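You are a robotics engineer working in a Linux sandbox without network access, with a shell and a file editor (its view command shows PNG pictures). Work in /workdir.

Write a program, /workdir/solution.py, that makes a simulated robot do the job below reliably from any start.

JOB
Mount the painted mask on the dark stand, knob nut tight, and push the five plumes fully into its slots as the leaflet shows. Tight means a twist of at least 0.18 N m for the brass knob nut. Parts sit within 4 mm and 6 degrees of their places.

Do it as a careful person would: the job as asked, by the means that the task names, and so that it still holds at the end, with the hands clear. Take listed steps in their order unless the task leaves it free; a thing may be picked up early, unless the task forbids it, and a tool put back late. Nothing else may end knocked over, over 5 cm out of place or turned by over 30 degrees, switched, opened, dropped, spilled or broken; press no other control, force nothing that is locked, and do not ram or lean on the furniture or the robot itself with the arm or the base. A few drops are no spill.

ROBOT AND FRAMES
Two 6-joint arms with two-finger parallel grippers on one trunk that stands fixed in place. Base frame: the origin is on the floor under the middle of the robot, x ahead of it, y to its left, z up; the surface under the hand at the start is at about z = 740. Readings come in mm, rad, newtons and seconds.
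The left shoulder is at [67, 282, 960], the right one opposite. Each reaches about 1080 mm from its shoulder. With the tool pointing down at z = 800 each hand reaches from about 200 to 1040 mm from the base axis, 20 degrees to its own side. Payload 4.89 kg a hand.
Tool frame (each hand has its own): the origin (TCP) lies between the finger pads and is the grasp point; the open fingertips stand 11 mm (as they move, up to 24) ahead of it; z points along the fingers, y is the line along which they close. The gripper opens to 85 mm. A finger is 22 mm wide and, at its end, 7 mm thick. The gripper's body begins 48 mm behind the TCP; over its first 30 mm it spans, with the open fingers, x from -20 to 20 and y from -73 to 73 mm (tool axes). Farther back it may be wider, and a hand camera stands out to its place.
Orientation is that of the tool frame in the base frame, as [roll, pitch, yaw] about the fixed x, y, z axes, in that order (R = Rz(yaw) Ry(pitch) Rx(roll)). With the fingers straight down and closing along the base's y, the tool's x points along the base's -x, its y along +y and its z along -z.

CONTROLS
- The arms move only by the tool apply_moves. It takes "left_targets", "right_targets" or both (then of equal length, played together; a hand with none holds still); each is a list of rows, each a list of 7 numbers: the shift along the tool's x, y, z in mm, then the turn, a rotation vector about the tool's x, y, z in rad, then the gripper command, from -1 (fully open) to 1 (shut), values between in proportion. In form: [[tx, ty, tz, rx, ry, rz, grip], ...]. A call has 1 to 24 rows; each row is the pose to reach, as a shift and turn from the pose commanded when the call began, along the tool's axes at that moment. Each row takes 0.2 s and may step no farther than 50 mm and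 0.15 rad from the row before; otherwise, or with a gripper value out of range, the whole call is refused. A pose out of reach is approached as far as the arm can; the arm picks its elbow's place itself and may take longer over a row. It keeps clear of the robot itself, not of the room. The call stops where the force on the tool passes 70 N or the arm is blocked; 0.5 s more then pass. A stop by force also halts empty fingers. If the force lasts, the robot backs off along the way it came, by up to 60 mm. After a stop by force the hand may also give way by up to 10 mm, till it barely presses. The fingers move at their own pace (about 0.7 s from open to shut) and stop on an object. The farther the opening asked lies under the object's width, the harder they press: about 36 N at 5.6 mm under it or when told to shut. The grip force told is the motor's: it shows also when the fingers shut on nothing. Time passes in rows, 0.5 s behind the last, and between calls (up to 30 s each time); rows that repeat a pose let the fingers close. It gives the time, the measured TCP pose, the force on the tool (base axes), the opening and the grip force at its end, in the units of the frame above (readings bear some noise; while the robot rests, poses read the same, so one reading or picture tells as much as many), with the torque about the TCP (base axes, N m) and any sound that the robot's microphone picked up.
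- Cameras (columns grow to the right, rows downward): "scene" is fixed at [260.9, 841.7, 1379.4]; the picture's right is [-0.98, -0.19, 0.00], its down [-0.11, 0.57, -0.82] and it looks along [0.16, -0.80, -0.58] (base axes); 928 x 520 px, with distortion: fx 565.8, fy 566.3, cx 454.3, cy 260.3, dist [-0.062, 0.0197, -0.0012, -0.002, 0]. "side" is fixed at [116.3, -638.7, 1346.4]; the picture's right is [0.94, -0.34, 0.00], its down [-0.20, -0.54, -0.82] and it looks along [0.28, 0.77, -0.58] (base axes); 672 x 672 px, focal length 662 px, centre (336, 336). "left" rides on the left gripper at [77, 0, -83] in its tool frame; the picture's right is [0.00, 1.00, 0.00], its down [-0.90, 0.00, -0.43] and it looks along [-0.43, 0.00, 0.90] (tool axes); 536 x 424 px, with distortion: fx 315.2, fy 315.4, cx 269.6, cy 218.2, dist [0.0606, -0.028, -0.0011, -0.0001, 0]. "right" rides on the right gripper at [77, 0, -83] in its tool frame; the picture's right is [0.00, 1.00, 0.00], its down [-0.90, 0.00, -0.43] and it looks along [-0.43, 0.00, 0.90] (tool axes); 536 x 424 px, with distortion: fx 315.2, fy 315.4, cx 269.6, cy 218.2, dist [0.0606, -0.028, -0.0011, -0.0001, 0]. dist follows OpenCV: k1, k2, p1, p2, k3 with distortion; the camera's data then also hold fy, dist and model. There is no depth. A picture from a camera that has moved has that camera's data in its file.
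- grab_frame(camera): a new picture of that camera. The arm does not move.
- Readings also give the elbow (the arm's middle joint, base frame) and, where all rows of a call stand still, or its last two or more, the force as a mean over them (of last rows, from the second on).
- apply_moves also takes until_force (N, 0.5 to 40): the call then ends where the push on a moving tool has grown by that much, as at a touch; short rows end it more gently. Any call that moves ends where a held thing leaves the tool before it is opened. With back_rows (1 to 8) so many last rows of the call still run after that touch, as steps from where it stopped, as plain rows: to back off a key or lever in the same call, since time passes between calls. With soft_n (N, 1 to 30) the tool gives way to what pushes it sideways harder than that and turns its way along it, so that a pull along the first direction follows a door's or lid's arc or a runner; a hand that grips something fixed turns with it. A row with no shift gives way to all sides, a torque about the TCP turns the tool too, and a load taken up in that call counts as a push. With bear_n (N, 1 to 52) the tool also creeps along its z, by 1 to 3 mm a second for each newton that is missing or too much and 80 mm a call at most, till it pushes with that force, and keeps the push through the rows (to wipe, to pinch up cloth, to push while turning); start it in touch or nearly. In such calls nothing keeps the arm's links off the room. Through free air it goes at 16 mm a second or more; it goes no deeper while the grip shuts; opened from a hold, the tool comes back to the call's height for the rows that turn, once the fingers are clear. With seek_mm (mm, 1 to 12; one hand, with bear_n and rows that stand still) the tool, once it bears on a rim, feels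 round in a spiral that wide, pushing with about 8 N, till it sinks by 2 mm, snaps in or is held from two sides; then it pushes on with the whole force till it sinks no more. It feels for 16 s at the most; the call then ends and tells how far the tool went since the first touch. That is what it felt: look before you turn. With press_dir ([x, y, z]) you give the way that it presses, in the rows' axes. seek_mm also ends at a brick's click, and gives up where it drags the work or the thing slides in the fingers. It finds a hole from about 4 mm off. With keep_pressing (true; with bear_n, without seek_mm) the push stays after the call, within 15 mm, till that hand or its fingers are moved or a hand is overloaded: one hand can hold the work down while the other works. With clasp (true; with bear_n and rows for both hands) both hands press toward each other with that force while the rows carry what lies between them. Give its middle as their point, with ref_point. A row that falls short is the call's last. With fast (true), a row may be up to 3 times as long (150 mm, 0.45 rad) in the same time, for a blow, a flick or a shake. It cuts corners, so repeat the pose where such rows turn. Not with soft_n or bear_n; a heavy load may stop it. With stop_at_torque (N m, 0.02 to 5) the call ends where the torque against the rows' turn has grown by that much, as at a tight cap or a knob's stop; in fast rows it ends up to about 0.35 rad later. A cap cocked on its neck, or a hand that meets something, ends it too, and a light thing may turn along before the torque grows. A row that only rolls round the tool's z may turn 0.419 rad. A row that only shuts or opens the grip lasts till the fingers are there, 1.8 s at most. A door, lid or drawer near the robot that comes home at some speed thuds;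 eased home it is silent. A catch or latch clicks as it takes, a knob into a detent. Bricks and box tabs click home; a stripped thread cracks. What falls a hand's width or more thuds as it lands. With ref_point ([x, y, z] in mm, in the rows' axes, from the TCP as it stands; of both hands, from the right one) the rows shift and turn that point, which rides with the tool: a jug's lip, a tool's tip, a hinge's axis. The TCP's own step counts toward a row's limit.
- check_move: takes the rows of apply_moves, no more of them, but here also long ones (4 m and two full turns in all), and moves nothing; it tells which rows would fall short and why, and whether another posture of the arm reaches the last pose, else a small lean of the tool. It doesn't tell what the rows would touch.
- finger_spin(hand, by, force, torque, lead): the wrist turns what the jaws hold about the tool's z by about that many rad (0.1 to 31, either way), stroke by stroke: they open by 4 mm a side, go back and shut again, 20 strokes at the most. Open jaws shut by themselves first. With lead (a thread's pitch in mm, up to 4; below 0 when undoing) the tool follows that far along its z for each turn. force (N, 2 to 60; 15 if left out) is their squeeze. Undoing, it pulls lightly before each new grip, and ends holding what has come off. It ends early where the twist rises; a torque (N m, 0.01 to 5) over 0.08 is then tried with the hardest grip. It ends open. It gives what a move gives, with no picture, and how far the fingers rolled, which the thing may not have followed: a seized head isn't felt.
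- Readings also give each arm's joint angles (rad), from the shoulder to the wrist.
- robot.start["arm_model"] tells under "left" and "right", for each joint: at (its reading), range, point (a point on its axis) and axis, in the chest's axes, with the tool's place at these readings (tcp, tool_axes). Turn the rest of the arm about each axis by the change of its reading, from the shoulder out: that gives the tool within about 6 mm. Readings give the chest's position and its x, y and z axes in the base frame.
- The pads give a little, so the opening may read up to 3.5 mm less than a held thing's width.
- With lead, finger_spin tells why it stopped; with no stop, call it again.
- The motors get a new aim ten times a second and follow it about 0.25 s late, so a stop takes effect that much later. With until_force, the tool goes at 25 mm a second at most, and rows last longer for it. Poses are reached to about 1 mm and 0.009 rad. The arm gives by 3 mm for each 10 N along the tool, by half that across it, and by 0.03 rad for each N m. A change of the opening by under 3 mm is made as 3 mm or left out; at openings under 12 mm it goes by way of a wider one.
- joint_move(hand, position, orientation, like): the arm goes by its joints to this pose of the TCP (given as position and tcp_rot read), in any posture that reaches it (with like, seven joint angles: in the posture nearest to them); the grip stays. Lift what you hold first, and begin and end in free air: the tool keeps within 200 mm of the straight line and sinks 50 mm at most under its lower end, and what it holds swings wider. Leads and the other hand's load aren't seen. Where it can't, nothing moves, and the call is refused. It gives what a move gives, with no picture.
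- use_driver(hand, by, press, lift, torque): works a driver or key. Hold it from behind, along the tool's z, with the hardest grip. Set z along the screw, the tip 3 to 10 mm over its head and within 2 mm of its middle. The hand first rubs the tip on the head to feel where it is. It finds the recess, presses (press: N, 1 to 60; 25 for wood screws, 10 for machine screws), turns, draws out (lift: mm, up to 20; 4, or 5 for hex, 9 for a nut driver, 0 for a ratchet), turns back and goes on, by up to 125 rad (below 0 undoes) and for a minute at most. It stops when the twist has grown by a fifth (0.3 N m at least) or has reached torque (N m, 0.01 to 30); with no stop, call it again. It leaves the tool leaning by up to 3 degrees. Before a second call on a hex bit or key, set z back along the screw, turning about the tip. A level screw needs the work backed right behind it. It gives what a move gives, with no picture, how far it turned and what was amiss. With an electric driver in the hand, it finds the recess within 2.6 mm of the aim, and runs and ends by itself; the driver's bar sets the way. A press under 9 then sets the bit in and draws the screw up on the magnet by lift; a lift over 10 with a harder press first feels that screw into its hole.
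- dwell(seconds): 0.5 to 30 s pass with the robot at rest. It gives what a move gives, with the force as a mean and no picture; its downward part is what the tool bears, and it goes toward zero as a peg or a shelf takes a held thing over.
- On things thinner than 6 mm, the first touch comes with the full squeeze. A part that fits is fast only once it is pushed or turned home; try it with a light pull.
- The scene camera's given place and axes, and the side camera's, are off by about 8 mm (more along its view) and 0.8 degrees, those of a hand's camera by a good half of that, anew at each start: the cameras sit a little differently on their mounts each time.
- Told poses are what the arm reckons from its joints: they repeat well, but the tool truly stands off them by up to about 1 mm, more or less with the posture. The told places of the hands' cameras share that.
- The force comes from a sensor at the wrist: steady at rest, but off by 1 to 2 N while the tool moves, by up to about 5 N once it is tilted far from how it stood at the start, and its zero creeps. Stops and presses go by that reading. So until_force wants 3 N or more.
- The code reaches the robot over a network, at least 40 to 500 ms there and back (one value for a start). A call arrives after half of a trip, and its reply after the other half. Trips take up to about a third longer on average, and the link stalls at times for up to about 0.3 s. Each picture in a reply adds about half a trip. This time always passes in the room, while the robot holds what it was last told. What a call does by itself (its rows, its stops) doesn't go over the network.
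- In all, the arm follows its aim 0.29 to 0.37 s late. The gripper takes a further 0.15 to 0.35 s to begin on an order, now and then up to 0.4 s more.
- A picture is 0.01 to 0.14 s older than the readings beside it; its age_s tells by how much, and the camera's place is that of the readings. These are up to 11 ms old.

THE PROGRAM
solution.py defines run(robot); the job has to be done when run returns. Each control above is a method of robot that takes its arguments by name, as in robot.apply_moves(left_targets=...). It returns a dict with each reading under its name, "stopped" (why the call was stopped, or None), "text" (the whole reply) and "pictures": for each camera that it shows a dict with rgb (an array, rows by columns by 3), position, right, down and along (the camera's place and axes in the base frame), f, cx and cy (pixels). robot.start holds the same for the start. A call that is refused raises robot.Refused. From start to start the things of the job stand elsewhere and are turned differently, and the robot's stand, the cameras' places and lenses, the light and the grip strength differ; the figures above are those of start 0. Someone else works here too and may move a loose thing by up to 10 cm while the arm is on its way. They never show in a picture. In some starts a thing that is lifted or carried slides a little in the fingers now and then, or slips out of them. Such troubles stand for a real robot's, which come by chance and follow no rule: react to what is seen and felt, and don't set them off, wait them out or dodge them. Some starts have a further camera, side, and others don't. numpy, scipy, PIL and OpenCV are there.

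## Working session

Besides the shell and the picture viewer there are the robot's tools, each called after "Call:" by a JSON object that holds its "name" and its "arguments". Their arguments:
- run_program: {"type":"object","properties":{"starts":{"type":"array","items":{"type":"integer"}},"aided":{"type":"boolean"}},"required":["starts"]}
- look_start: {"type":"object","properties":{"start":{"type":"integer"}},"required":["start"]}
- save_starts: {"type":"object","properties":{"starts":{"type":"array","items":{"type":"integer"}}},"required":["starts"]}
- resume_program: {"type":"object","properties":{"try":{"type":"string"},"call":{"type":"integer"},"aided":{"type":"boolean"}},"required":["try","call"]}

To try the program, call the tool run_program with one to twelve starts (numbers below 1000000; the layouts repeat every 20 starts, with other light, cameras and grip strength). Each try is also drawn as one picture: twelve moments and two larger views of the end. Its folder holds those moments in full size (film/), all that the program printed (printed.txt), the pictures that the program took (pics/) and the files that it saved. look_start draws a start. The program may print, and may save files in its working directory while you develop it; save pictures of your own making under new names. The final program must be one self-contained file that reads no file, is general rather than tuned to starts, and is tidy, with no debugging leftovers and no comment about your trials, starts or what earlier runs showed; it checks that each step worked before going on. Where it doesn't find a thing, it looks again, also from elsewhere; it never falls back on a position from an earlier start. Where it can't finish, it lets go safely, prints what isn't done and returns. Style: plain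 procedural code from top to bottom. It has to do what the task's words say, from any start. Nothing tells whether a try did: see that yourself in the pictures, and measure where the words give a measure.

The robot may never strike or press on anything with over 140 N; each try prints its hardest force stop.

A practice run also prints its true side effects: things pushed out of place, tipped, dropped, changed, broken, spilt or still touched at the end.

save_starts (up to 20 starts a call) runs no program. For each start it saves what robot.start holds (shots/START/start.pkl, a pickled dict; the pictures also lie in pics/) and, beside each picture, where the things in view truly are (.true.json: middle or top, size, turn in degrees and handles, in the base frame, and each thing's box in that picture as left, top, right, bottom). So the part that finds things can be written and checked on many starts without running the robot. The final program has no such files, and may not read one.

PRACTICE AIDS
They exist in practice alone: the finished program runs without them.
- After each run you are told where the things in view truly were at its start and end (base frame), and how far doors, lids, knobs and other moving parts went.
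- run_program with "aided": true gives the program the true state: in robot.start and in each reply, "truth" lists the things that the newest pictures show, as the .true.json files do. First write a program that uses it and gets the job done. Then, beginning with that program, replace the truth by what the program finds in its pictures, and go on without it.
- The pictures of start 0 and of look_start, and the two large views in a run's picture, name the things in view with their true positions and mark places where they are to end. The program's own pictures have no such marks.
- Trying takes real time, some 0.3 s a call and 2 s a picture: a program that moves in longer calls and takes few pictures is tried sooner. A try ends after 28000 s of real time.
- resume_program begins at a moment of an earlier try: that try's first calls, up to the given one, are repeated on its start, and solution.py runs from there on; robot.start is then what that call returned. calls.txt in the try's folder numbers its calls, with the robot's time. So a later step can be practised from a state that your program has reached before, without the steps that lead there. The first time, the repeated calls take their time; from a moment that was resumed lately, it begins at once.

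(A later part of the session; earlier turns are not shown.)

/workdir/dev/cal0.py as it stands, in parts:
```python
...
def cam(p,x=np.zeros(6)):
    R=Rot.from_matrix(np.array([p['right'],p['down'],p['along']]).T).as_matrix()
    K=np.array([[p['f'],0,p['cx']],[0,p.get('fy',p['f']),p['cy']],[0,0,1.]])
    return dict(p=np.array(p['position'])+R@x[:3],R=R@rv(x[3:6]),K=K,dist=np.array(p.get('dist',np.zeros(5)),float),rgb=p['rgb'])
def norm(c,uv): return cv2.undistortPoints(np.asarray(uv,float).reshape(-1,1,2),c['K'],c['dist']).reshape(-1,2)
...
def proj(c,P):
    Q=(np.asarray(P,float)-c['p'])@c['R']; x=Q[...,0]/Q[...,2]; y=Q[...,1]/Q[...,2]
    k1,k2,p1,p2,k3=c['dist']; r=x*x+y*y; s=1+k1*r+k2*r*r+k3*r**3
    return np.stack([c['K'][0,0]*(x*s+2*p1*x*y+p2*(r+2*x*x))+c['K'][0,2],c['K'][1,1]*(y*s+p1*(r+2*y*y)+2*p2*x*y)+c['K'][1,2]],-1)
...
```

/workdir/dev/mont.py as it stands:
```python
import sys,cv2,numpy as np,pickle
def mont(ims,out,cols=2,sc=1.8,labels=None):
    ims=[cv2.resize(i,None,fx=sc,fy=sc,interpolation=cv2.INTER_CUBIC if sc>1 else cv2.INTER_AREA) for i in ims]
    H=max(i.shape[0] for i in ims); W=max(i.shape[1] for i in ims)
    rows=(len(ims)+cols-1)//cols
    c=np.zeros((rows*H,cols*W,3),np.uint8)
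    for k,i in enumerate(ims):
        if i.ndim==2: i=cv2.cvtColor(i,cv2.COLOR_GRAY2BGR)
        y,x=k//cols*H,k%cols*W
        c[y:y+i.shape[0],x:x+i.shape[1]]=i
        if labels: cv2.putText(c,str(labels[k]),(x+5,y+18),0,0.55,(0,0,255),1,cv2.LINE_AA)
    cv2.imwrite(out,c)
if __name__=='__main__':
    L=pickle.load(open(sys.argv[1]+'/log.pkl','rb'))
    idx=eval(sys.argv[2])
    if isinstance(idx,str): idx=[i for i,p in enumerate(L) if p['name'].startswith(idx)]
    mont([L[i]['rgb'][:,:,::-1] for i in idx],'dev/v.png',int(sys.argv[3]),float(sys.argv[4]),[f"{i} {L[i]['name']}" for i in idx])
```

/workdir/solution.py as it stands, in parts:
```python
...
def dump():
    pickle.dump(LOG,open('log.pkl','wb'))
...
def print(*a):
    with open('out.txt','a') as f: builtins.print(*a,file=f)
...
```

View /workdir/dev/v.png

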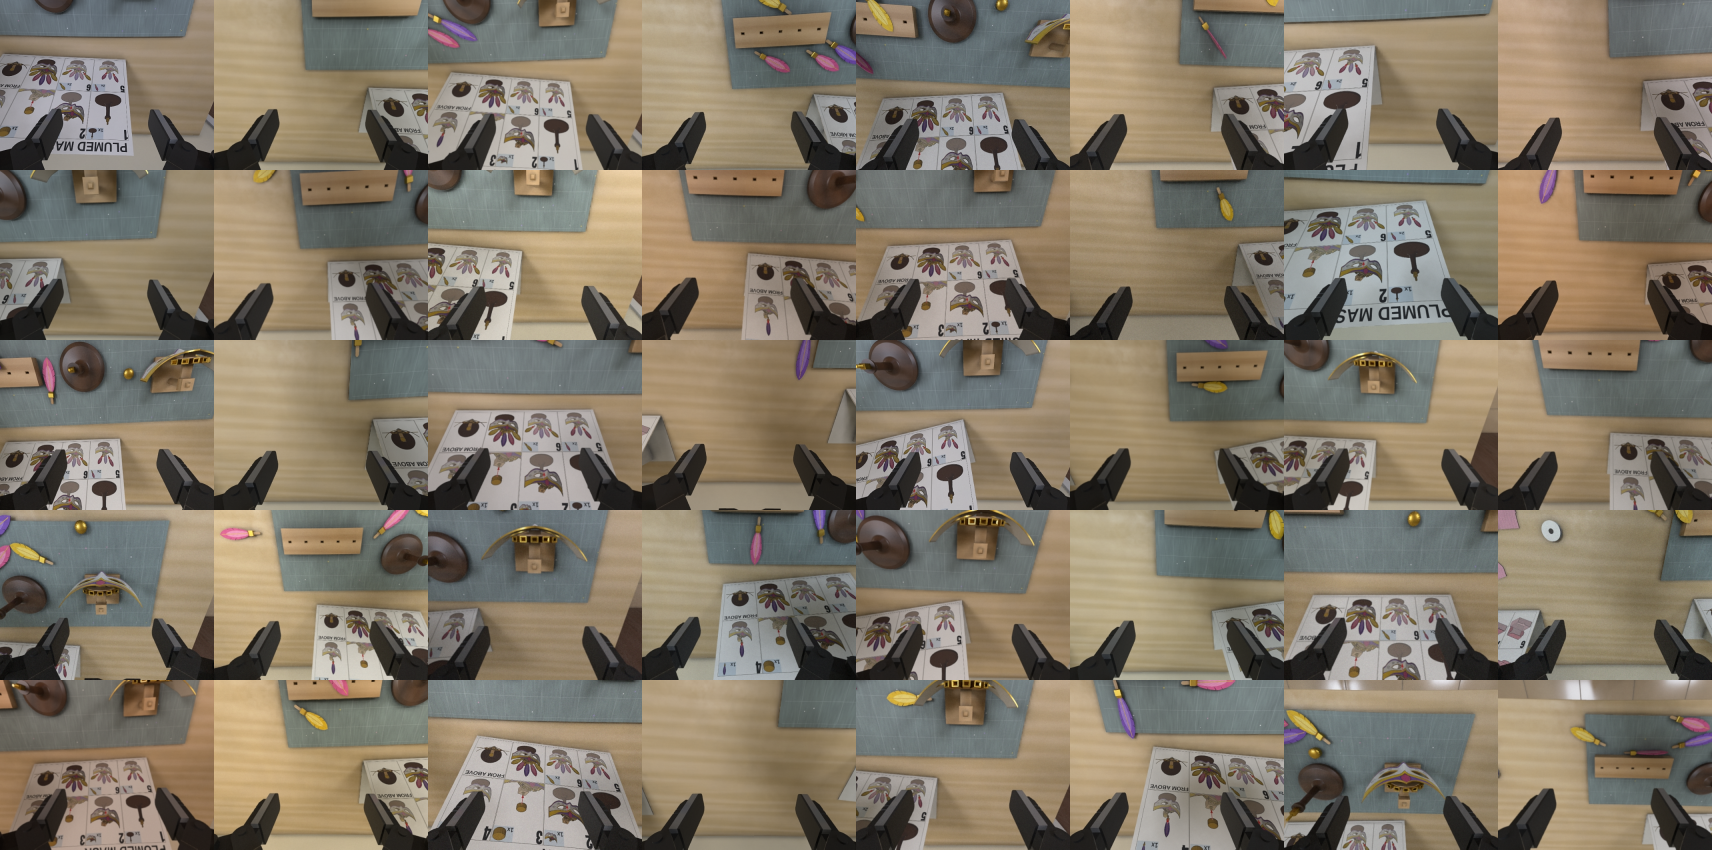

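```bash
mkdir -p /workdir/parts && cd /workdir
cat > parts/a_frames.py <<'E'
"""Mount the painted mask on its stand, tighten the knob nut and push in the five plumes.

Lengths are in mm and poses are 4 x 4 matrices. The file reads from top to bottom: frames,
shapes, arm motion, vision, handling, and last the steps of the leaflet.
"""
import itertools

import cv2
import numpy as np
from scipy.spatial.distance import cdist
from scipy.spatial.transform import Rotation

TABLE_Z = 740.0
BOARD_Z = TABLE_Z + 9
HANDS = ("left", "right")
OTHER = {"left": "right", "right": "left"}
X, Y, Z = np.eye(3)

state = {}   # the robot, its last readings, and what each hand was told and holds
things = {}  # name -> pose in the base frame, of all that has been found


class Trouble(Exception):
    """A step did not go as planned."""


# ---------------------------------------------------------------- frames

def length(v):
    return np.linalg.norm(v, axis=-1)


def unit(v):
    return np.asarray(v, float) / (length(v)[..., None] + 1e-12)


def rows_of(*columns):
    """Stacks numbers or arrays as the last axis."""
    return np.stack(np.broadcast_arrays(*columns), -1).astype(float)


def grid(*values):
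    """All combinations of the values, as one flat array for each."""
    return [a.ravel().astype(float) for a in np.meshgrid(*values, indexing="ij")]


def frame(position, axes=np.eye(3)):
    position = np.asarray(position, float)
    pose = np.zeros(np.broadcast_shapes(position.shape[:-1], axes.shape[:-2]) + (4, 4))
    pose[..., :3, :3], pose[..., :3, 3], pose[..., 3, 3] = axes, position, 1
    return pose


def shift(x, y, z):
    return frame(rows_of(x, y, z))


def nudge(six):
    """The pose for a shift and a rotation vector."""
    six = np.asarray(six, float)
    return frame(six[..., :3], Rotation.from_rotvec(six[..., 3:]).as_matrix())


def as_six(pose):
    return np.concatenate([spot(pose), Rotation.from_matrix(pose[..., :3, :3]).as_rotvec()], -1)


def turn(axis, degrees):
    return frame([0, 0, 0], Rotation.from_rotvec(np.radians(degrees)[..., None] * axis).as_matrix())


def pointing(position, z, x):
    """The pose with this z axis, and its x axis as near to x as can be."""
    z = unit(z)
    y = unit(np.cross(z, x))
    return frame(position, rows_of(np.cross(y, z), y, z))


def spot(pose):
    return pose[..., :3, 3]


def inverse(pose):
    return np.linalg.inv(pose)


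def rotate(pose, vectors):
    return vectors @ np.swapaxes(pose[..., :3, :3], -1, -2)


def apply(pose, points):
    return rotate(pose, points) + pose[..., None, :3, 3]


def angle_between(a, b):
    """The turn from one pose to another, in degrees."""
    trace = (a[..., :3, :3] * b[..., :3, :3]).sum((-1, -2))
    return np.degrees(np.arccos(np.clip((trace - 1) / 2, -1, 1)))


def tilt(pose):
    return np.degrees(np.arccos(np.clip(pose[..., 2, 2], -1, 1)))


def heading(pose):
    return np.degrees(np.arctan2(pose[..., 1, 0], pose[..., 0, 0]))


E
cat > parts/b_solids.py <<'E'
# ---------------------------------------------------------------- solid shapes
# Stand, rest, holder and nut have their origin in the middle of their foot, the board in the
# middle of its top and the leaflet in the middle of its lower edge. The mask has it under its
# hub and faces -x. A plume has it where the tang leaves the ferrule, with z toward its tip and
# x across its vane.

PLUME_LENGTH = {"purple": 120.0, "pink": 108.0, "yellow": 94.0}
TANG = 20.0
FERRULE = 18.0
SLOTS = ((0, "purple"), (22, "pink"), (-22, "pink"), (44, "yellow"), (-44, "yellow"))
STAND_SEAT = 112.0
STUD_TOP = 144.0
REST_SEAT = 80.5
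HUB_WIDTH = 26.0
HUB_HEIGHT = 20.0
NUT_WIDTH = 28.0
NUT_HEIGHT = 19.0
LEAFLET_LEAN = 36.0
CAMERA_MOUNT = pointing([77, 0, -83], [-0.4305, 0, 0.9026], Y)


def kind_of(name):
    return name.split()[0]


def slot_frame(angle):
    """Where a plume that is home sits in the mask."""
    return shift(-47, 0, -21.3) @ turn(X, angle) @ shift(0, 0, 52)


def shell_point(y, z, depth=0.0):
    """A point in the middle of the mask's curved shell, or so far behind it."""
    x = 40.5 - 107 * np.sqrt(1 - (y / 110.8) ** 2)
    return rows_of(x, y, z) - depth * shell_normal(y)


def shell_normal(y):
    return unit(rows_of(-np.sqrt(1 - (y / 110.8) ** 2), y * 107 / 110.8 ** 2, 0))


def shell_top(y):
    return np.interp(abs(y), [0, 5, 10, 15, 20, 30, 45, 60, 70, 80, 90, 94.5],
                     [34, 29, 25, 22.3, 20.5, 18.8, 18.5, 19.8, 21.5, 24.3, 28.7, 31])


def shell_bottom(y):
    return np.interp(abs(y), [0, 15, 30, 50, 60, 70, 80, 87, 94.5],
                     [-48, -49, -56, -60, -58.5, -53.5, -44, -34, -29])


def vane_outline(colour):
    """Heights along a plume, and the half width of its vane there."""
    share = np.array([0, 0.08, 0.2, 0.36, 0.52, 0.64, 0.76, 0.88, 1])
    half = np.array([5.6, 9.1, 12.4, 15.2, 16.5, 16.2, 13.9, 9.0, 0])
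    return FERRULE + share * (PLUME_LENGTH[colour] - FERRULE), half


def box(x, y, z, pose=np.eye(4)):
    """A box from its three spans, as its pose and half sizes."""
    spans = np.array([x, y, z], float)
    return pose @ frame(spans.mean(1)), np.ptp(spans, axis=1) / 2


def bar(a, b, across, half_across, half_thick):
    a, b = np.array(a, float), np.array(b, float)
    return pointing((a + b) / 2, b - a, across), np.array([half_across, half_thick, length(b - a) / 2])


def drum(radius, z, count=4):
    """Boxes that together fill an upright cylinder."""
    a, b = radius * np.cos(np.pi / 2 / count), radius * np.sin(np.pi / 2 / count)
    return [box((-a, a), (-b, b), z, turn(Z, 180 * k / count)) for k in range(count)]


def placed(pose, boxes):
    return [(pose @ own, half) for own, half in boxes]


def plume_boxes(colour):
    z, half = vane_outline(colour)
    half = (half[:-1] + half[1:]) / 2
    return [box((-3.8, 3.8), (-2, 2), (-TANG, 0)), box((-7, 7), (-6, 6), (0, 14)),
            box((-6, 6), (-3, 3), (14, FERRULE))] + [
        box((-w, w), (-1, 1), (low, high)) for low, high, w in zip(z, z[1:], half)]


def mask_boxes():
    boxes = [box((-13, 13), (-13, 13), (0, HUB_HEIGHT)), box((-64, -13), (-10.5, 10.5), (0, 6.5)),
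             box((-77, -66), (-5, 5), (-48, -25)), box((-54.5, -52), (-28, 28), (0, 20))]
    boxes += [box((-5.2, 5.2), (-7, 7), (-22, 0), slot_frame(angle)) for angle, _ in SLOTS]
    ends = np.array([4, 14, 28, 42, 56, 68, 78, 87, 94.5])
    ends = np.concatenate([-ends[::-1], ends])
    for a, b in zip(ends, ends[1:]):
        top, bottom = shell_top((a + b) / 2), shell_bottom((a + b) / 2)
        middle = (top + bottom) / 2
        boxes.append(bar(shell_point(a, middle), shell_point(b, middle), Z, top - middle - 1, 1.2))
    return boxes


SOLID = {
    "board": [box((-160, 160), (-400, 400), (-9, 0))],
    "leaflet": [box((0, 8), (-212, 212), (0, 330), turn(Y, LEAFLET_LEAN)),
                box((60, 195), (-212, 212), (0, 80))],
    "holder": [box((-35, 35), (-118, 118), (0, 13)), box((-33, 33), (-114, 114), (13, 26))],
    "rest": [box((-62, 30), (-50, 50), (0, 12)), box((-5, 5), (-5, 5), (REST_SEAT, 103))]
    + drum(10, (12, REST_SEAT), 3),
    "stand": drum(62, (0, 13), 8) + drum(38, (13, 19)) + drum(10, (19, 104), 3)
    + drum(13, (104, STAND_SEAT), 3) + drum(3, (128, STUD_TOP), 2)
    + [box((-5, 5), (-5, 5), (STAND_SEAT, 128))],
    "nut": drum(14, (0, 16), 6) + drum(11.5, (16, NUT_HEIGHT)),
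    "mask": mask_boxes(),
    **{colour: plume_boxes(colour) for colour in PLUME_LENGTH},
}
TABLE = box((180, 1400), (-2000, 1000), (TABLE_Z - 60, TABLE_Z))
TRUNK = [box((-150, 175), (-560, 560), (600, 810)), box((-190, 10), (-60, 60), (600, 2000))]


def fingertip(opening):
    """How far the fingertips stand ahead of the TCP."""
    return np.sqrt(57.5 ** 2 - (opening / 2 - 5.7) ** 2) - 33.05


def finger_boxes(opening):
    tip, inner = fingertip(opening), opening / 2
    boxes = []
    for side in (1, -1):
        boxes += [box((-11, 11), (side * inner, side * (inner + 7)), (tip - 37.5, tip)),
                  box((-8, 8), (side * (inner + 5), side * (inner + 13)), (tip - 40, tip - 6))]
    return boxes


def body_boxes(opening):
    """The gripper behind its fingers, with the hand camera."""
    tip, inner = fingertip(opening), opening / 2
    boxes = [box((-20, 20), (-40, 40), (-100, -62)), box((-36, 36), (-36, 36), (-205, -97)),
             box((-57, -30), (-18, 18), (-126, -84)), bar((35, 0, -120), (75, 0, -102), Y, 8, 7),
             box((-18, 18), (-15, 15), (-29, 1), CAMERA_MOUNT)]
    for side in (1, -1):
        knuckle, elbow = (0, side * (inner + 7.5), tip - 44.5), (0, side * (inner + 25.5), tip - 51)
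        boxes += [box((-19, 19), (side * (inner + 1), side * (inner + 14)), (tip - 51, tip - 38)),
                  box((-14, 14), (side * (inner + 14), side * (inner + 32)), (tip - 58, tip - 43)),
                  bar(knuckle, (0, side * 13.2, -77.5), X, 19, 6),
                  bar(elbow, (0, side * (58 + opening / 14), -72 - opening / 4), X, 14, 8)]
    return boxes


def balls_in(boxes, corners=True):
    """Spheres (x, y, z, radius) that fill the boxes."""
    balls = []
    for pose, half in boxes:
        radius = half.min()
        counts = np.ceil(2 * (half - radius) / max(1.4 * radius, 6)).astype(int) + 1
        inside = grid(*[np.linspace(-h, h, n) for h, n in zip(half - radius, counts)])
        balls.append(rows_of(*apply(pose, rows_of(*inside)).T, radius))
        if corners:
            balls.append(rows_of(*apply(pose, rows_of(*grid(*zip(-half, half)))).T, 0))
    return np.concatenate(balls)


def box_distance(points, half):
    outside = np.abs(points) - half
    return length(np.maximum(outside, 0)) + np.minimum(outside.max(-1), 0)


def gap(poses, balls, boxes, far=40.0):
    """For each pose, the least distance from the spheres that ride on it to the boxes."""
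    least = np.full(len(poses), far)
    middle = (balls[:, :3].min(0, keepdims=True) + balls[:, :3].max(0)) / 2
    reach = (length(balls[:, :3] - middle) + balls[:, 3]).max()
    for pose, half in boxes:
        local = inverse(pose) @ poses
        near = (box_distance(apply(local, middle)[:, 0], half) - reach < least) & (least > -12)
        if near.any():
            distance = box_distance(apply(local[near], balls[:, :3]), half) - balls[:, 3]
            least[near] = np.minimum(least[near], distance.min(1))
    return least


BALLS = {kind: balls_in(SOLID[kind]) for kind in ("mask", "nut", *PLUME_LENGTH)}


E
cat > parts/c_motion.py <<'E'
# ---------------------------------------------------------------- the arms

UPPER_ARM, FOREARM, ARM_OFFSET, WRIST_LINK, TOOL_LINK = 425.0, 392.0, 134.0, 100.0, 242.0
REAL_JOINTS = [0, 1, 3, 4, 5, 6]
SIDE = {"left": 1, "right": -1}
TOOL_DOWN = turn(Y, 180)


def reading(hand, what):
    return np.array(state["reply"][f"{hand}_{what}"], float)


def tool_pose(hand):
    axes = Rotation.from_euler("xyz", reading(hand, "tcp_rot")).as_matrix()
    return frame(reading(hand, "position"), axes)


def joints_now(hand):
    return reading(hand, "joint angles")[REAL_JOINTS]


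def opening_now(hand):
    return float(np.clip(reading(hand, "width"), 0, 86))


def arm_layout(hand, joints):
    """For rows of joint angles: the tool's poses, and the links as (from, to, radius)."""
    side, base = SIDE[hand], state["base"][hand]
    pan, lift, bend, pitch, swing, roll = joints.T[:, :, None]
    out = np.cos(pan) * X - side * np.sin(pan) * Y
    inward = -side * np.cross(Z, out)
    elbow = base + UPPER_ARM * (np.sin(lift) * out + np.cos(lift) * Z)
    wrist = elbow + FOREARM * (np.sin(lift + bend) * out + np.cos(lift + bend) * Z)
    dip = lift + bend - pitch
    link = np.cos(dip) * out - np.sin(dip) * Z
    along = np.cos(swing) * inward - np.sin(swing) * (np.sin(dip) * out + np.cos(dip) * Z)
    across = side * np.sin(roll) * np.cross(along, link) - np.cos(roll) * link
    corner = wrist + ARM_OFFSET * inward
    head = corner + WRIST_LINK * link
    links = [(base + 0 * out, base + 138 * inward, 68), (base + 138 * inward, elbow + 138 * inward, 58),
             (elbow + 138 * inward, elbow, 64), (elbow, wrist, 48), (wrist - 15 * inward, corner, 46),
             (corner - 20 * link, head, 46), (head - 20 * along, head + 60 * along, 46)]
    return pointing(head + TOOL_LINK * along, along, across), links


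def link_balls(links):
    """Middles (pose, ball, 3) and radii of spheres along the links."""
    middles, radii = [], []
    for a, b, radius in links:
        for share in np.linspace(0, 1, int(length(b - a).max() / 45) + 2):
            middles.append(a + share * (b - a))
            radii.append(radius)
    return np.stack(middles, 1), np.array(radii, float)


def solve_joints(hand, poses):
    """Joint angles for tool poses, elbow up, and how far (rad) they stay from any limit."""
    side, along, across = SIDE[hand], poses[:, :3, 2], poses[:, :3, 0]
    head = spot(poses) - TOOL_LINK * along - state["base"][hand]
    radius = np.maximum(length(head[:, :2]), ARM_OFFSET)
    bearing = np.arctan2(head[:, 1], head[:, 0]) + side * np.arcsin(ARM_OFFSET / radius)
    out = rows_of(np.cos(bearing), np.sin(bearing), 0)
    swing = np.arccos(np.clip(-side * (along * np.cross(Z, out)).sum(1), -1, 1))
    dip = np.arctan2(-(along * out).sum(1), -along[:, 2])
    link = np.cos(dip)[:, None] * out - np.sin(dip)[:, None] * Z
    ahead, up = ((head - WRIST_LINK * link) * out).sum(1), (head - WRIST_LINK * link)[:, 2]
    cosine = (ahead ** 2 + up ** 2 - UPPER_ARM ** 2 - FOREARM ** 2) / (2 * UPPER_ARM * FOREARM)
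    bend = np.arccos(np.clip(cosine, -1, 1))
    lift = np.arctan2(ahead, up) - np.arctan2(FOREARM * np.sin(bend), UPPER_ARM + FOREARM * np.cos(bend))
    roll = np.arctan2(side * (across * np.cross(along, link)).sum(1), -(across * link).sum(1))
    joints = rows_of(-side * bearing, lift, bend, lift + bend - dip, swing, roll)
    low, high = state["range"][hand].T
    spare = np.minimum(joints - low, high - joints).min(1)
    return joints, np.min([spare, swing - 0.3, 2.75 - swing, bend - 0.35, (radius - 190) / 200], 0)


def hand_boxes(hand):
    opening = opening_now(hand)
    return placed(tool_pose(hand), finger_boxes(opening) + body_boxes(opening))


def thing_boxes(names):
    return [one for name in names for one in placed(things[name], SOLID[kind_of(name)])]


def clearance(hand, joints, opening=None, load=None, ignore=()):
    """Room (mm) left round fingers and load; the bulkier parts must leave more than that."""
    opening = opening_now(hand) if opening is None else opening
    load = load or state["held"][hand]
    other = OTHER[hand]
    poses, links = arm_layout(hand, joints)
    middles, radii = link_balls(links[2:])
    names = [name for name in things if name not in ignore and not (load and name == load[0])]
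    boxes = TRUNK + thing_boxes(names) + ([] if "table" in ignore else [TABLE])
    room = np.full(len(joints), 40.0)
    body = balls_in(body_boxes(opening), corners=False)
    bulk = np.array([[0, 0, 0, 45], [0, 0, -70, 70], [0, 0, -130, 50], [82, 0, -96, 28]], float)
    bulk_middles = apply(poses, bulk[:, :3])
    if other not in ignore:
        boxes += hand_boxes(other)
        theirs, their_radii = link_balls(arm_layout(other, joints_now(other)[None])[1])
        ours = np.concatenate([middles, bulk_middles], 1)
        apart = (cdist(ours.reshape(-1, 3), theirs[0]) - their_radii).min(1).reshape(len(joints), -1)
        room = np.minimum(room, (apart - np.r_[radii, bulk[:, 3]]).min(1) - 20)
    upper, upper_radii = link_balls(links[:4])
    folded = length(bulk_middles[:, :, None] - upper[:, None]) - upper_radii - bulk[:, 3:]
    room = np.minimum(room, folded.min((1, 2)))
    for pose, half in boxes:
        if cdist(middles.reshape(-1, 3), spot(pose)[None]).min() < length(half) + 120:
            room = np.minimum(room, (box_distance(apply(inverse(pose), middles), half) - radii).min(1) - 12)
    room = np.minimum(room, gap(poses, body, boxes, 46.0) - 6)
    room = np.minimum(room, gap(poses, balls_in(finger_boxes(opening)), boxes))
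    if load:
        room = np.minimum(room, gap(poses @ load[1], BALLS[kind_of(load[0])], boxes))
    return room


def note(reply):
    """Takes in new readings; what the hands hold rides along with them."""
    state["reply"] = reply
    for hand in HANDS:
        if state["held"][hand]:
            name, in_hand = state["held"][hand]
            things[name] = tool_pose(hand) @ in_hand


def play(hand, poses, **options):
    """Moves through the poses, one a row. Tells whether the move was stopped on its way."""
    grip = float(np.clip(1 - state["opening"][hand] / 42.5, -1, 1))
    while len(poses):
        rows = as_six(inverse(state["aim"][hand]) @ poses[:24])
        rows = rows[np.cumsum(length(rows[:, 3:]) > 1.5) == 0]
        targets = [row + [grip] for row in rows.tolist()]
        note(state["robot"].apply_moves(**{f"{hand}_targets": targets}, **options))
        stopped = state["reply"]["stopped"]
        state["aim"][hand] = tool_pose(hand) if stopped or "bear_n" in options else poses[len(rows) - 1]
        if state["held"][hand] and "left the tool" in (stopped or ""):
            raise Trouble(f"the {lose(hand)} slipped out of the fingers")
        if stopped:
            return True
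        poses = poses[len(rows):]
    return False


def lose(hand):
    """Forgets where the thing is that the hand held, and gives its name."""
    name = state["held"][hand][0]
    state["held"][hand] = None
    state["last seen"][name] = spot(things.pop(name))
    return name


def set_opening(hand, opening):
    if opening != state["opening"][hand]:
        state["opening"][hand] = opening
        play(hand, state["aim"][hand][None])


def straight(start, goal, step, step_degrees):
    """Poses from one to another, the first left out."""
    count = max(length(spot(goal) - spot(start)) / step, angle_between(start, goal) / step_degrees)
    shares = np.linspace(0, 1, int(count) + 2)[1:, None]
    return start @ nudge(shares * as_six(inverse(start) @ goal))


def slide(hand, goal, force=8.0, step=20.0):
    """Goes slowly and straight. Tells whether it met that much force on the way."""
    return play(hand, straight(state["aim"][hand], goal, step, 5), until_force=force)


def swing_path(hand, start, goal):
    """Close poses along a straight line, turned as the joints would turn them; None if too far."""
    ends = solve_joints(hand, np.array([start, goal]))[0]
    count = max(length(spot(goal) - spot(start)) / 12, np.abs(ends[1] - ends[0]).sum() / 0.06)
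    shares = np.linspace(0, 1, int(count) + 2)[:, None]
    poses = arm_layout(hand, ends[0] + shares * (ends[1] - ends[0]))[0]
    poses[:, :3, 3] = spot(start) + shares * (spot(goal) - spot(start))
    joints, spare = solve_joints(hand, poses)
    if spare.min() < min(0.02, spare[0] - 0.01) or np.abs(np.diff(joints, axis=0)).max() > 0.2:
        return None
    return poses


def plan_route(hand, goal, margin):
    """Legs of a free way to the goal, or None."""
    start = state["aim"][hand]
    at_ends = clearance(hand, solve_joints(hand, np.array([start, goal]))[0])
    random = state["random"]
    for attempt in range(150):
        high = BOARD_Z + 190 + 30 * (attempt % 8)
        stops = [shift(0, 0, max(high - pose[2, 3], 0)) @ pose for pose in (start, goal)]
        if attempt == 0 and length(spot(goal)[:2] - spot(start)[:2]) < 40:
            stops = []
        elif attempt >= 9:
            stops = [frame(random.normal(0, 20 + attempt, 3) * [1, 1, 0.4]) @ pose
                     @ shift(0, 0, -random.uniform(0, 60)) for pose in stops]
            if attempt % 3 == 0:
                stops.insert(1, frame(spot(stops[0] + stops[1]) / 2) @ TOOL_DOWN)
        stops = [start] + [pose for pose in stops if length(spot(pose - [start, goal])).min() > 15] + [goal]
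        legs = [swing_path(hand, a, b) for a, b in zip(stops, stops[1:])]
        if any(leg is None for leg in legs):
            continue
        poses = np.concatenate(legs)
        steps = np.arange(len(poses))
        needed = np.minimum(margin, np.minimum(at_ends[0] + steps, at_ends[1] + steps[::-1]) - 2)
        joints = solve_joints(hand, poses)[0]
        if all((clearance(hand, joints[part]) >= needed[part]).all() for part in (np.s_[::7], np.s_[:])):
            return legs
    return None


def thin_out(poses, step):
    """Keeps as few of the close poses as the length of a row allows, with a soft start and end."""
    kept = [0]
    for k in range(2, len(poses)):
        share = 0.55 if len(kept) == 1 or k > len(poses) - 3 else 1
        last = poses[kept[-1]]
        if length(spot(poses[k] - last)) > share * step or angle_between(last, poses[k]) > share * 7.5:
            kept.append(k - 1)
    return poses[kept[1:] + [-1]]


def travel(hand, goal, margin=14.0):
    """Goes to a pose through free air, sending the other arm aside if it is in the way."""
    legs = plan_route(hand, goal, margin)
    if legs is None and not state["held"][OTHER[hand]] and not is_parked(OTHER[hand]):
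        follow(OTHER[hand], plan_route(OTHER[hand], parking(OTHER[hand]), margin) or [])
        legs = plan_route(hand, goal, margin)
    if legs is None:
        raise Trouble(f"the {hand} arm finds no free way")
    follow(hand, legs)


def follow(hand, legs):
    for leg in legs:
        if play(hand, thin_out(leg, 37 if state["held"][hand] else 49)):
            raise Trouble(f"the {hand} arm was stopped on its way")
        drift = as_six(inverse(state["aim"][hand]) @ tool_pose(hand))
        if length(drift[:3]) > 6 or length(drift[3:]) > 0.06:
            state["aim"][hand] = tool_pose(hand)
            raise Trouble(f"the {hand} arm fell short of its aim")
        state["aim"][hand] = state["aim"][hand] @ nudge(0.2 * drift)


def parking(hand):
    return shift(430, 470 * SIDE[hand], BOARD_Z + 330) @ TOOL_DOWN


def is_parked(hand):
    return length(spot(tool_pose(hand) - parking(hand))) < 10


def park(hand):
    if not is_parked(hand):
        travel(hand, parking(hand))


def joint_effort(hand, joints):
    return np.abs(joints - joints_now(hand)).max(-1)


def easiest(hand, goals, cost, margin, **scene):
    """The index of the cheapest goal in reach with so much room round it, or None."""
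    joints, spare = solve_joints(hand, goals)
    order = np.argsort(cost + 0.25 * joint_effort(hand, joints))
    order = order[spare[order] > 0.08]
    for batch in np.array_split(order, len(order) // 24 + 1) if len(order) else []:
        free = clearance(hand, joints[batch], **scene) >= margin
        if free.any():
            return batch[free.argmax()]
    return None


def wake_up(robot):
    things.clear()
    state.clear()
    model, chest = robot.start["arm_model"], np.array(robot.start["chest position"])
    state.update({
        "robot": robot, "reply": robot.start, "random": np.random.default_rng(0), "last seen": {},
        "base": {hand: chest + model[hand]["point"][0] for hand in HANDS},
        "range": {hand: np.array(model[hand]["range"])[REAL_JOINTS] for hand in HANDS},
        "held": dict.fromkeys(HANDS), "opening": dict.fromkeys(HANDS, 85),
        "camera": {hand: {"mount": CAMERA_MOUNT, "told": [], "gain": np.ones(3)} for hand in HANDS},
    })
    state["aim"] = {hand: tool_pose(hand) for hand in HANDS}


E
cat > dev/hook.py <<'E'

# ======== practice logging (not part of the final program)
import builtins as _b, pickle as _pk, time as _t, traceback as _tb
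_LOG=[]
def log(*a):
    a=[np.round(x,2).tolist() if isinstance(x,(np.ndarray,float)) else x for x in a]
    with open('out.txt','a') as f: _b.print('%6.1f c%d'%(state.get('reply',{}).get('time',0),_Spy.calls),*a,file=f)
def pz(T): return '(%.1f %.1f %.1f h%.1f t%.1f)'%(*spot(T),heading(T),tilt(T)) if T is not None else None
class _Spy:
    calls=0; name=''; truth=None
    def __init__(s,r): s.r=r; s.start=r.start; s.Refused=r.Refused
    def __getattr__(s,n):
        def f(**k):
            r=getattr(s.r,n)(**k); _Spy.calls+=1
            if n=='grab_frame':
                c=k['camera']; p=dict(r['pictures'][c]); p.update(cam=c,name=_Spy.name,truth=r.get('truth'),call=_Spy.calls,things=dict(things),held=dict(state['held']),camera=_pk.loads(_pk.dumps(state['camera'])),read={a:b for a,b in state['reply'].items() if a not in('pictures','text','arm_model','truth')}); _LOG.append(p); _Spy.truth=r.get('truth')
            elif n!='check_move':
                ex=[l for l in r['text'].split('\n') if not l.startswith(('left_','right_','chest','time','left joints','right joints','stopped','stops so'))]
                h=k.get('hand') or ('left' if 'left_targets' in k else 'right')
                if r['stopped'] or ex: log('   *',n,h,{a:b for a,b in k.items() if 'targets' not in a},r[h+'_position'],r[h+'_wrist_force'],r[h+'_width'],(r['stopped'] or '').replace('the force on the tool changed by as much as was asked','touch').split('; the commanded')[0],ex or '')
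            return r
        return f
_run=run
def run(robot):
    t0=_t.time()
    try: _run(_Spy(robot))
    except Exception:
        log(_tb.format_exc()); raise
    finally:
        log('END real %.0f cpu %.0f pictures %d'%(_t.time()-t0,_t.process_time(),len(_LOG))); _pk.dump(_LOG,open('log.pkl','wb'))
E
cat > dev/build.py <<'E'
import sys,glob
# usage: build.py [extra dev files...]; no extras -> the final program
src=''.join(open(f).read() for f in sorted(glob.glob('/workdir/parts/*.py')))
for f in sys.argv[1:]: src+='\n'+open('/workdir/dev/'+f+'.py').read()
open('/workdir/solution.py','w').write(src.rstrip('\n')+'\n'); compile(src,'solution.py','exec')
E
cat > dev/aid.py <<'E'
def from_truth(T):
    out={}; cnt={}
    for t in T:
        c=np.array(t['centre']); n=t['name']; R=turn(Z,t['yaw']+90); f=t['foot_top_z'][0]
        if 'board' in n: out['board']=shift(c[0],c[1],749)@R
        elif 'leaflet' in n and 'plume' in n: out['leaflet']=shift(c[0],c[1],740)@R@shift(-96.5,0,0)
        elif 'holder' in n: out['holder']=shift(c[0],c[1],f)@R
        elif 'rest' in n: out['rest']=shift(c[0],c[1],f)@R@shift(16,0,0)
        elif 'dark' in n: out['stand']=shift(c[0],c[1],f)@R
        elif 'nut' in n: out['nut']=frame(c)@R@shift(0,0,-9.5)
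        elif 'festival' in n: out['mask']=frame(c)@R@turn(Y,-float(t['tilt']))@shift(31.3,0,12.3)
        elif n.endswith('plume'):
            k=n.split()[0]; cnt[k]=cnt.get(k,0)+1
            out[f'{k} plume {cnt[k]}']=frame(c)@turn(Z,t['yaw'])@turn(X,float(t['tilt']))@shift(0,0,-(PLUME_LENGTH[k]-20)/2)
    return out
E
cat > dev/collect.py <<'E'
def eye_poses(target,az,el,dist):
    az,el,dist,roll=grid(az,el,dist,[0,45,-45,90,-90,180])
    d=rows_of(np.sin(np.radians(el))*np.cos(np.radians(az)),np.sin(np.radians(el))*np.sin(np.radians(az)),-np.cos(np.radians(el)))
    a=np.radians(az+roll+90)
    return pointing(target-d*dist[:,None],d,rows_of(np.cos(a),np.sin(a),0))@inverse(CAMERA_MOUNT),d,dist,el
def shot(h,name):
    _Spy.name=name; state['robot'].grab_frame(camera=h)
def run(robot):
    wake_up(robot); things.update(from_truth(robot.start['truth']))
    bx=things['board'][0,3]
    for h,ys in (('left',(150,420)),('right',(-300,-60))):
        for k,(x,y,el) in enumerate(((bx+70,ys[0],0),(bx-130,ys[0],22),(bx-130,ys[1],22),(bx+70,ys[1],0))):
            travel(h,pointing([x,y,1190],[np.sin(np.radians(el)),0,-np.cos(np.radians(el))],Y)@inverse(CAMERA_MOUNT)); shot(h,'survey')
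            things.update({k:v for k,v in from_truth(_Spy.truth).items() if 'plume' not in k})
            if k==(0 if h=='left' else 3):
                for w in (50,18): set_opening(h,w); shot(h,'cal')
                set_opening(h,85)
    park('right')
    for name in ['stand','mask','nut']+[n for n in things if 'plume' in n]:
        h='right' if 'plume' in name else 'left'
        if h=='right': park('left')
        loc={'stand':[0,0,125],'mask':[-30,0,15],'nut':[0,0,10]}.get(name,[0,0,45]); tg=apply(things[name],np.array([loc],float))[0]; D=[]
        for k in range(3 if name in('stand','mask') else 2):
            G,d,dist,el=eye_poses(tg,range(0,360,30),[10,22,35],[150,180,210,250,290,330])
            cost=dist/100+abs(el-22)/40+(dist<(200 if h=='right' else 0))*5
            for o in D: cost+=10*(d@o>np.cos(np.radians(30)))
            i=easiest(h,G,cost,20)
            try: travel(h,G[i])
            except Trouble as e: log('TROUBLE',e); continue
            D.append(d[i]); shot(h,name); log(name,dist[i],el[i],as_six(inverse(G[i])@tool_pose(h))*[1,1,1,57,57,57])
E
python3 dev/build.py aid collect hook && cat > dev/t5.py <<'E'
import sys; sys.path.insert(0,'dev'); sys.path.insert(0,'.')
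from solution import *
import cal0,pickle
from mont import mont
class R: start=pickle.load(open('shots/0/start.pkl','rb'))
wake_up(R)
L=pickle.load(open('runs/003_start0/log.pkl','rb')); e=[]
for p in L:
    state['reply']=p['read']; h=p['cam']; e.append(solve_joints(h,tool_pose(h)[None])[0][0]-joints_now(h))
print(np.abs(e).max(0))
L=pickle.load(open('runs/004_start0/log.pkl','rb')); Xc=pickle.load(open('dev/cal_s0.pkl','rb'))
def draw(c,boxes,balls=None,s=2):
    im=cv2.resize(c['rgb'][:,:,::-1],None,fx=s,fy=s,interpolation=cv2.INTER_CUBIC); im=(255*(im/255)**.6).astype(np.uint8)
    for T,h in boxes:
        C=rows_of(*grid(*zip(-h,h)))
        for i in range(8):
            for j in range(i):
                if bin(i^j).count('1')==1:
                    P=apply(T,np.linspace(C[i],C[j],30)); Q=(P-c['p'])@c['R']; P=P[length(Q[:,:2])<1.1*Q[:,2]]
                    cv2.polylines(im,[((cal0.proj(c,P)+.5)*s).astype(np.int32)],False,(0,255,0),1)
    if balls:
        for m,r in zip(*balls):
            d=(m-c['p'])@c['R'][:,2]
            if d>100: cv2.circle(im,tuple((cal0.proj(c,m)*s).astype(int).tolist()),int(r/d*c['K'][0,0]*s),(0,0,255),1)
    return im
ims=[]
for i in (1,2):
    state['reply']=L[i]['read']; ims.append(draw(cal0.cam(L[i],Xc['right']*[1,1,0,1,1,1]),hand_boxes('left'))[150:750,:])
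for s in (2,5):
    st=pickle.load(open(f'shots/{s}/start.pkl','rb')); state['reply']=st; import json
    things.clear(); things.update(from_truth(json.load(open(f'shots/{s}/pics/000_scene.true.json'))['things']))
    b=[link_balls(arm_layout(h,joints_now(h)[None])[1]) for h in HANDS]
    ims.append(draw(cal0.cam(st['pictures']['scene']),thing_boxes(things)+TRUNK,(np.concatenate([x[0][0] for x in b]),np.concatenate([x[1] for x in b])),1))
mont(ims,'dev/v.png',2,0.9)
E
python3 dev/t5.py
```

```text
[0.00266666 0.00218092 0.0019344  0.00374244 0.00203136 0.00231839]
```

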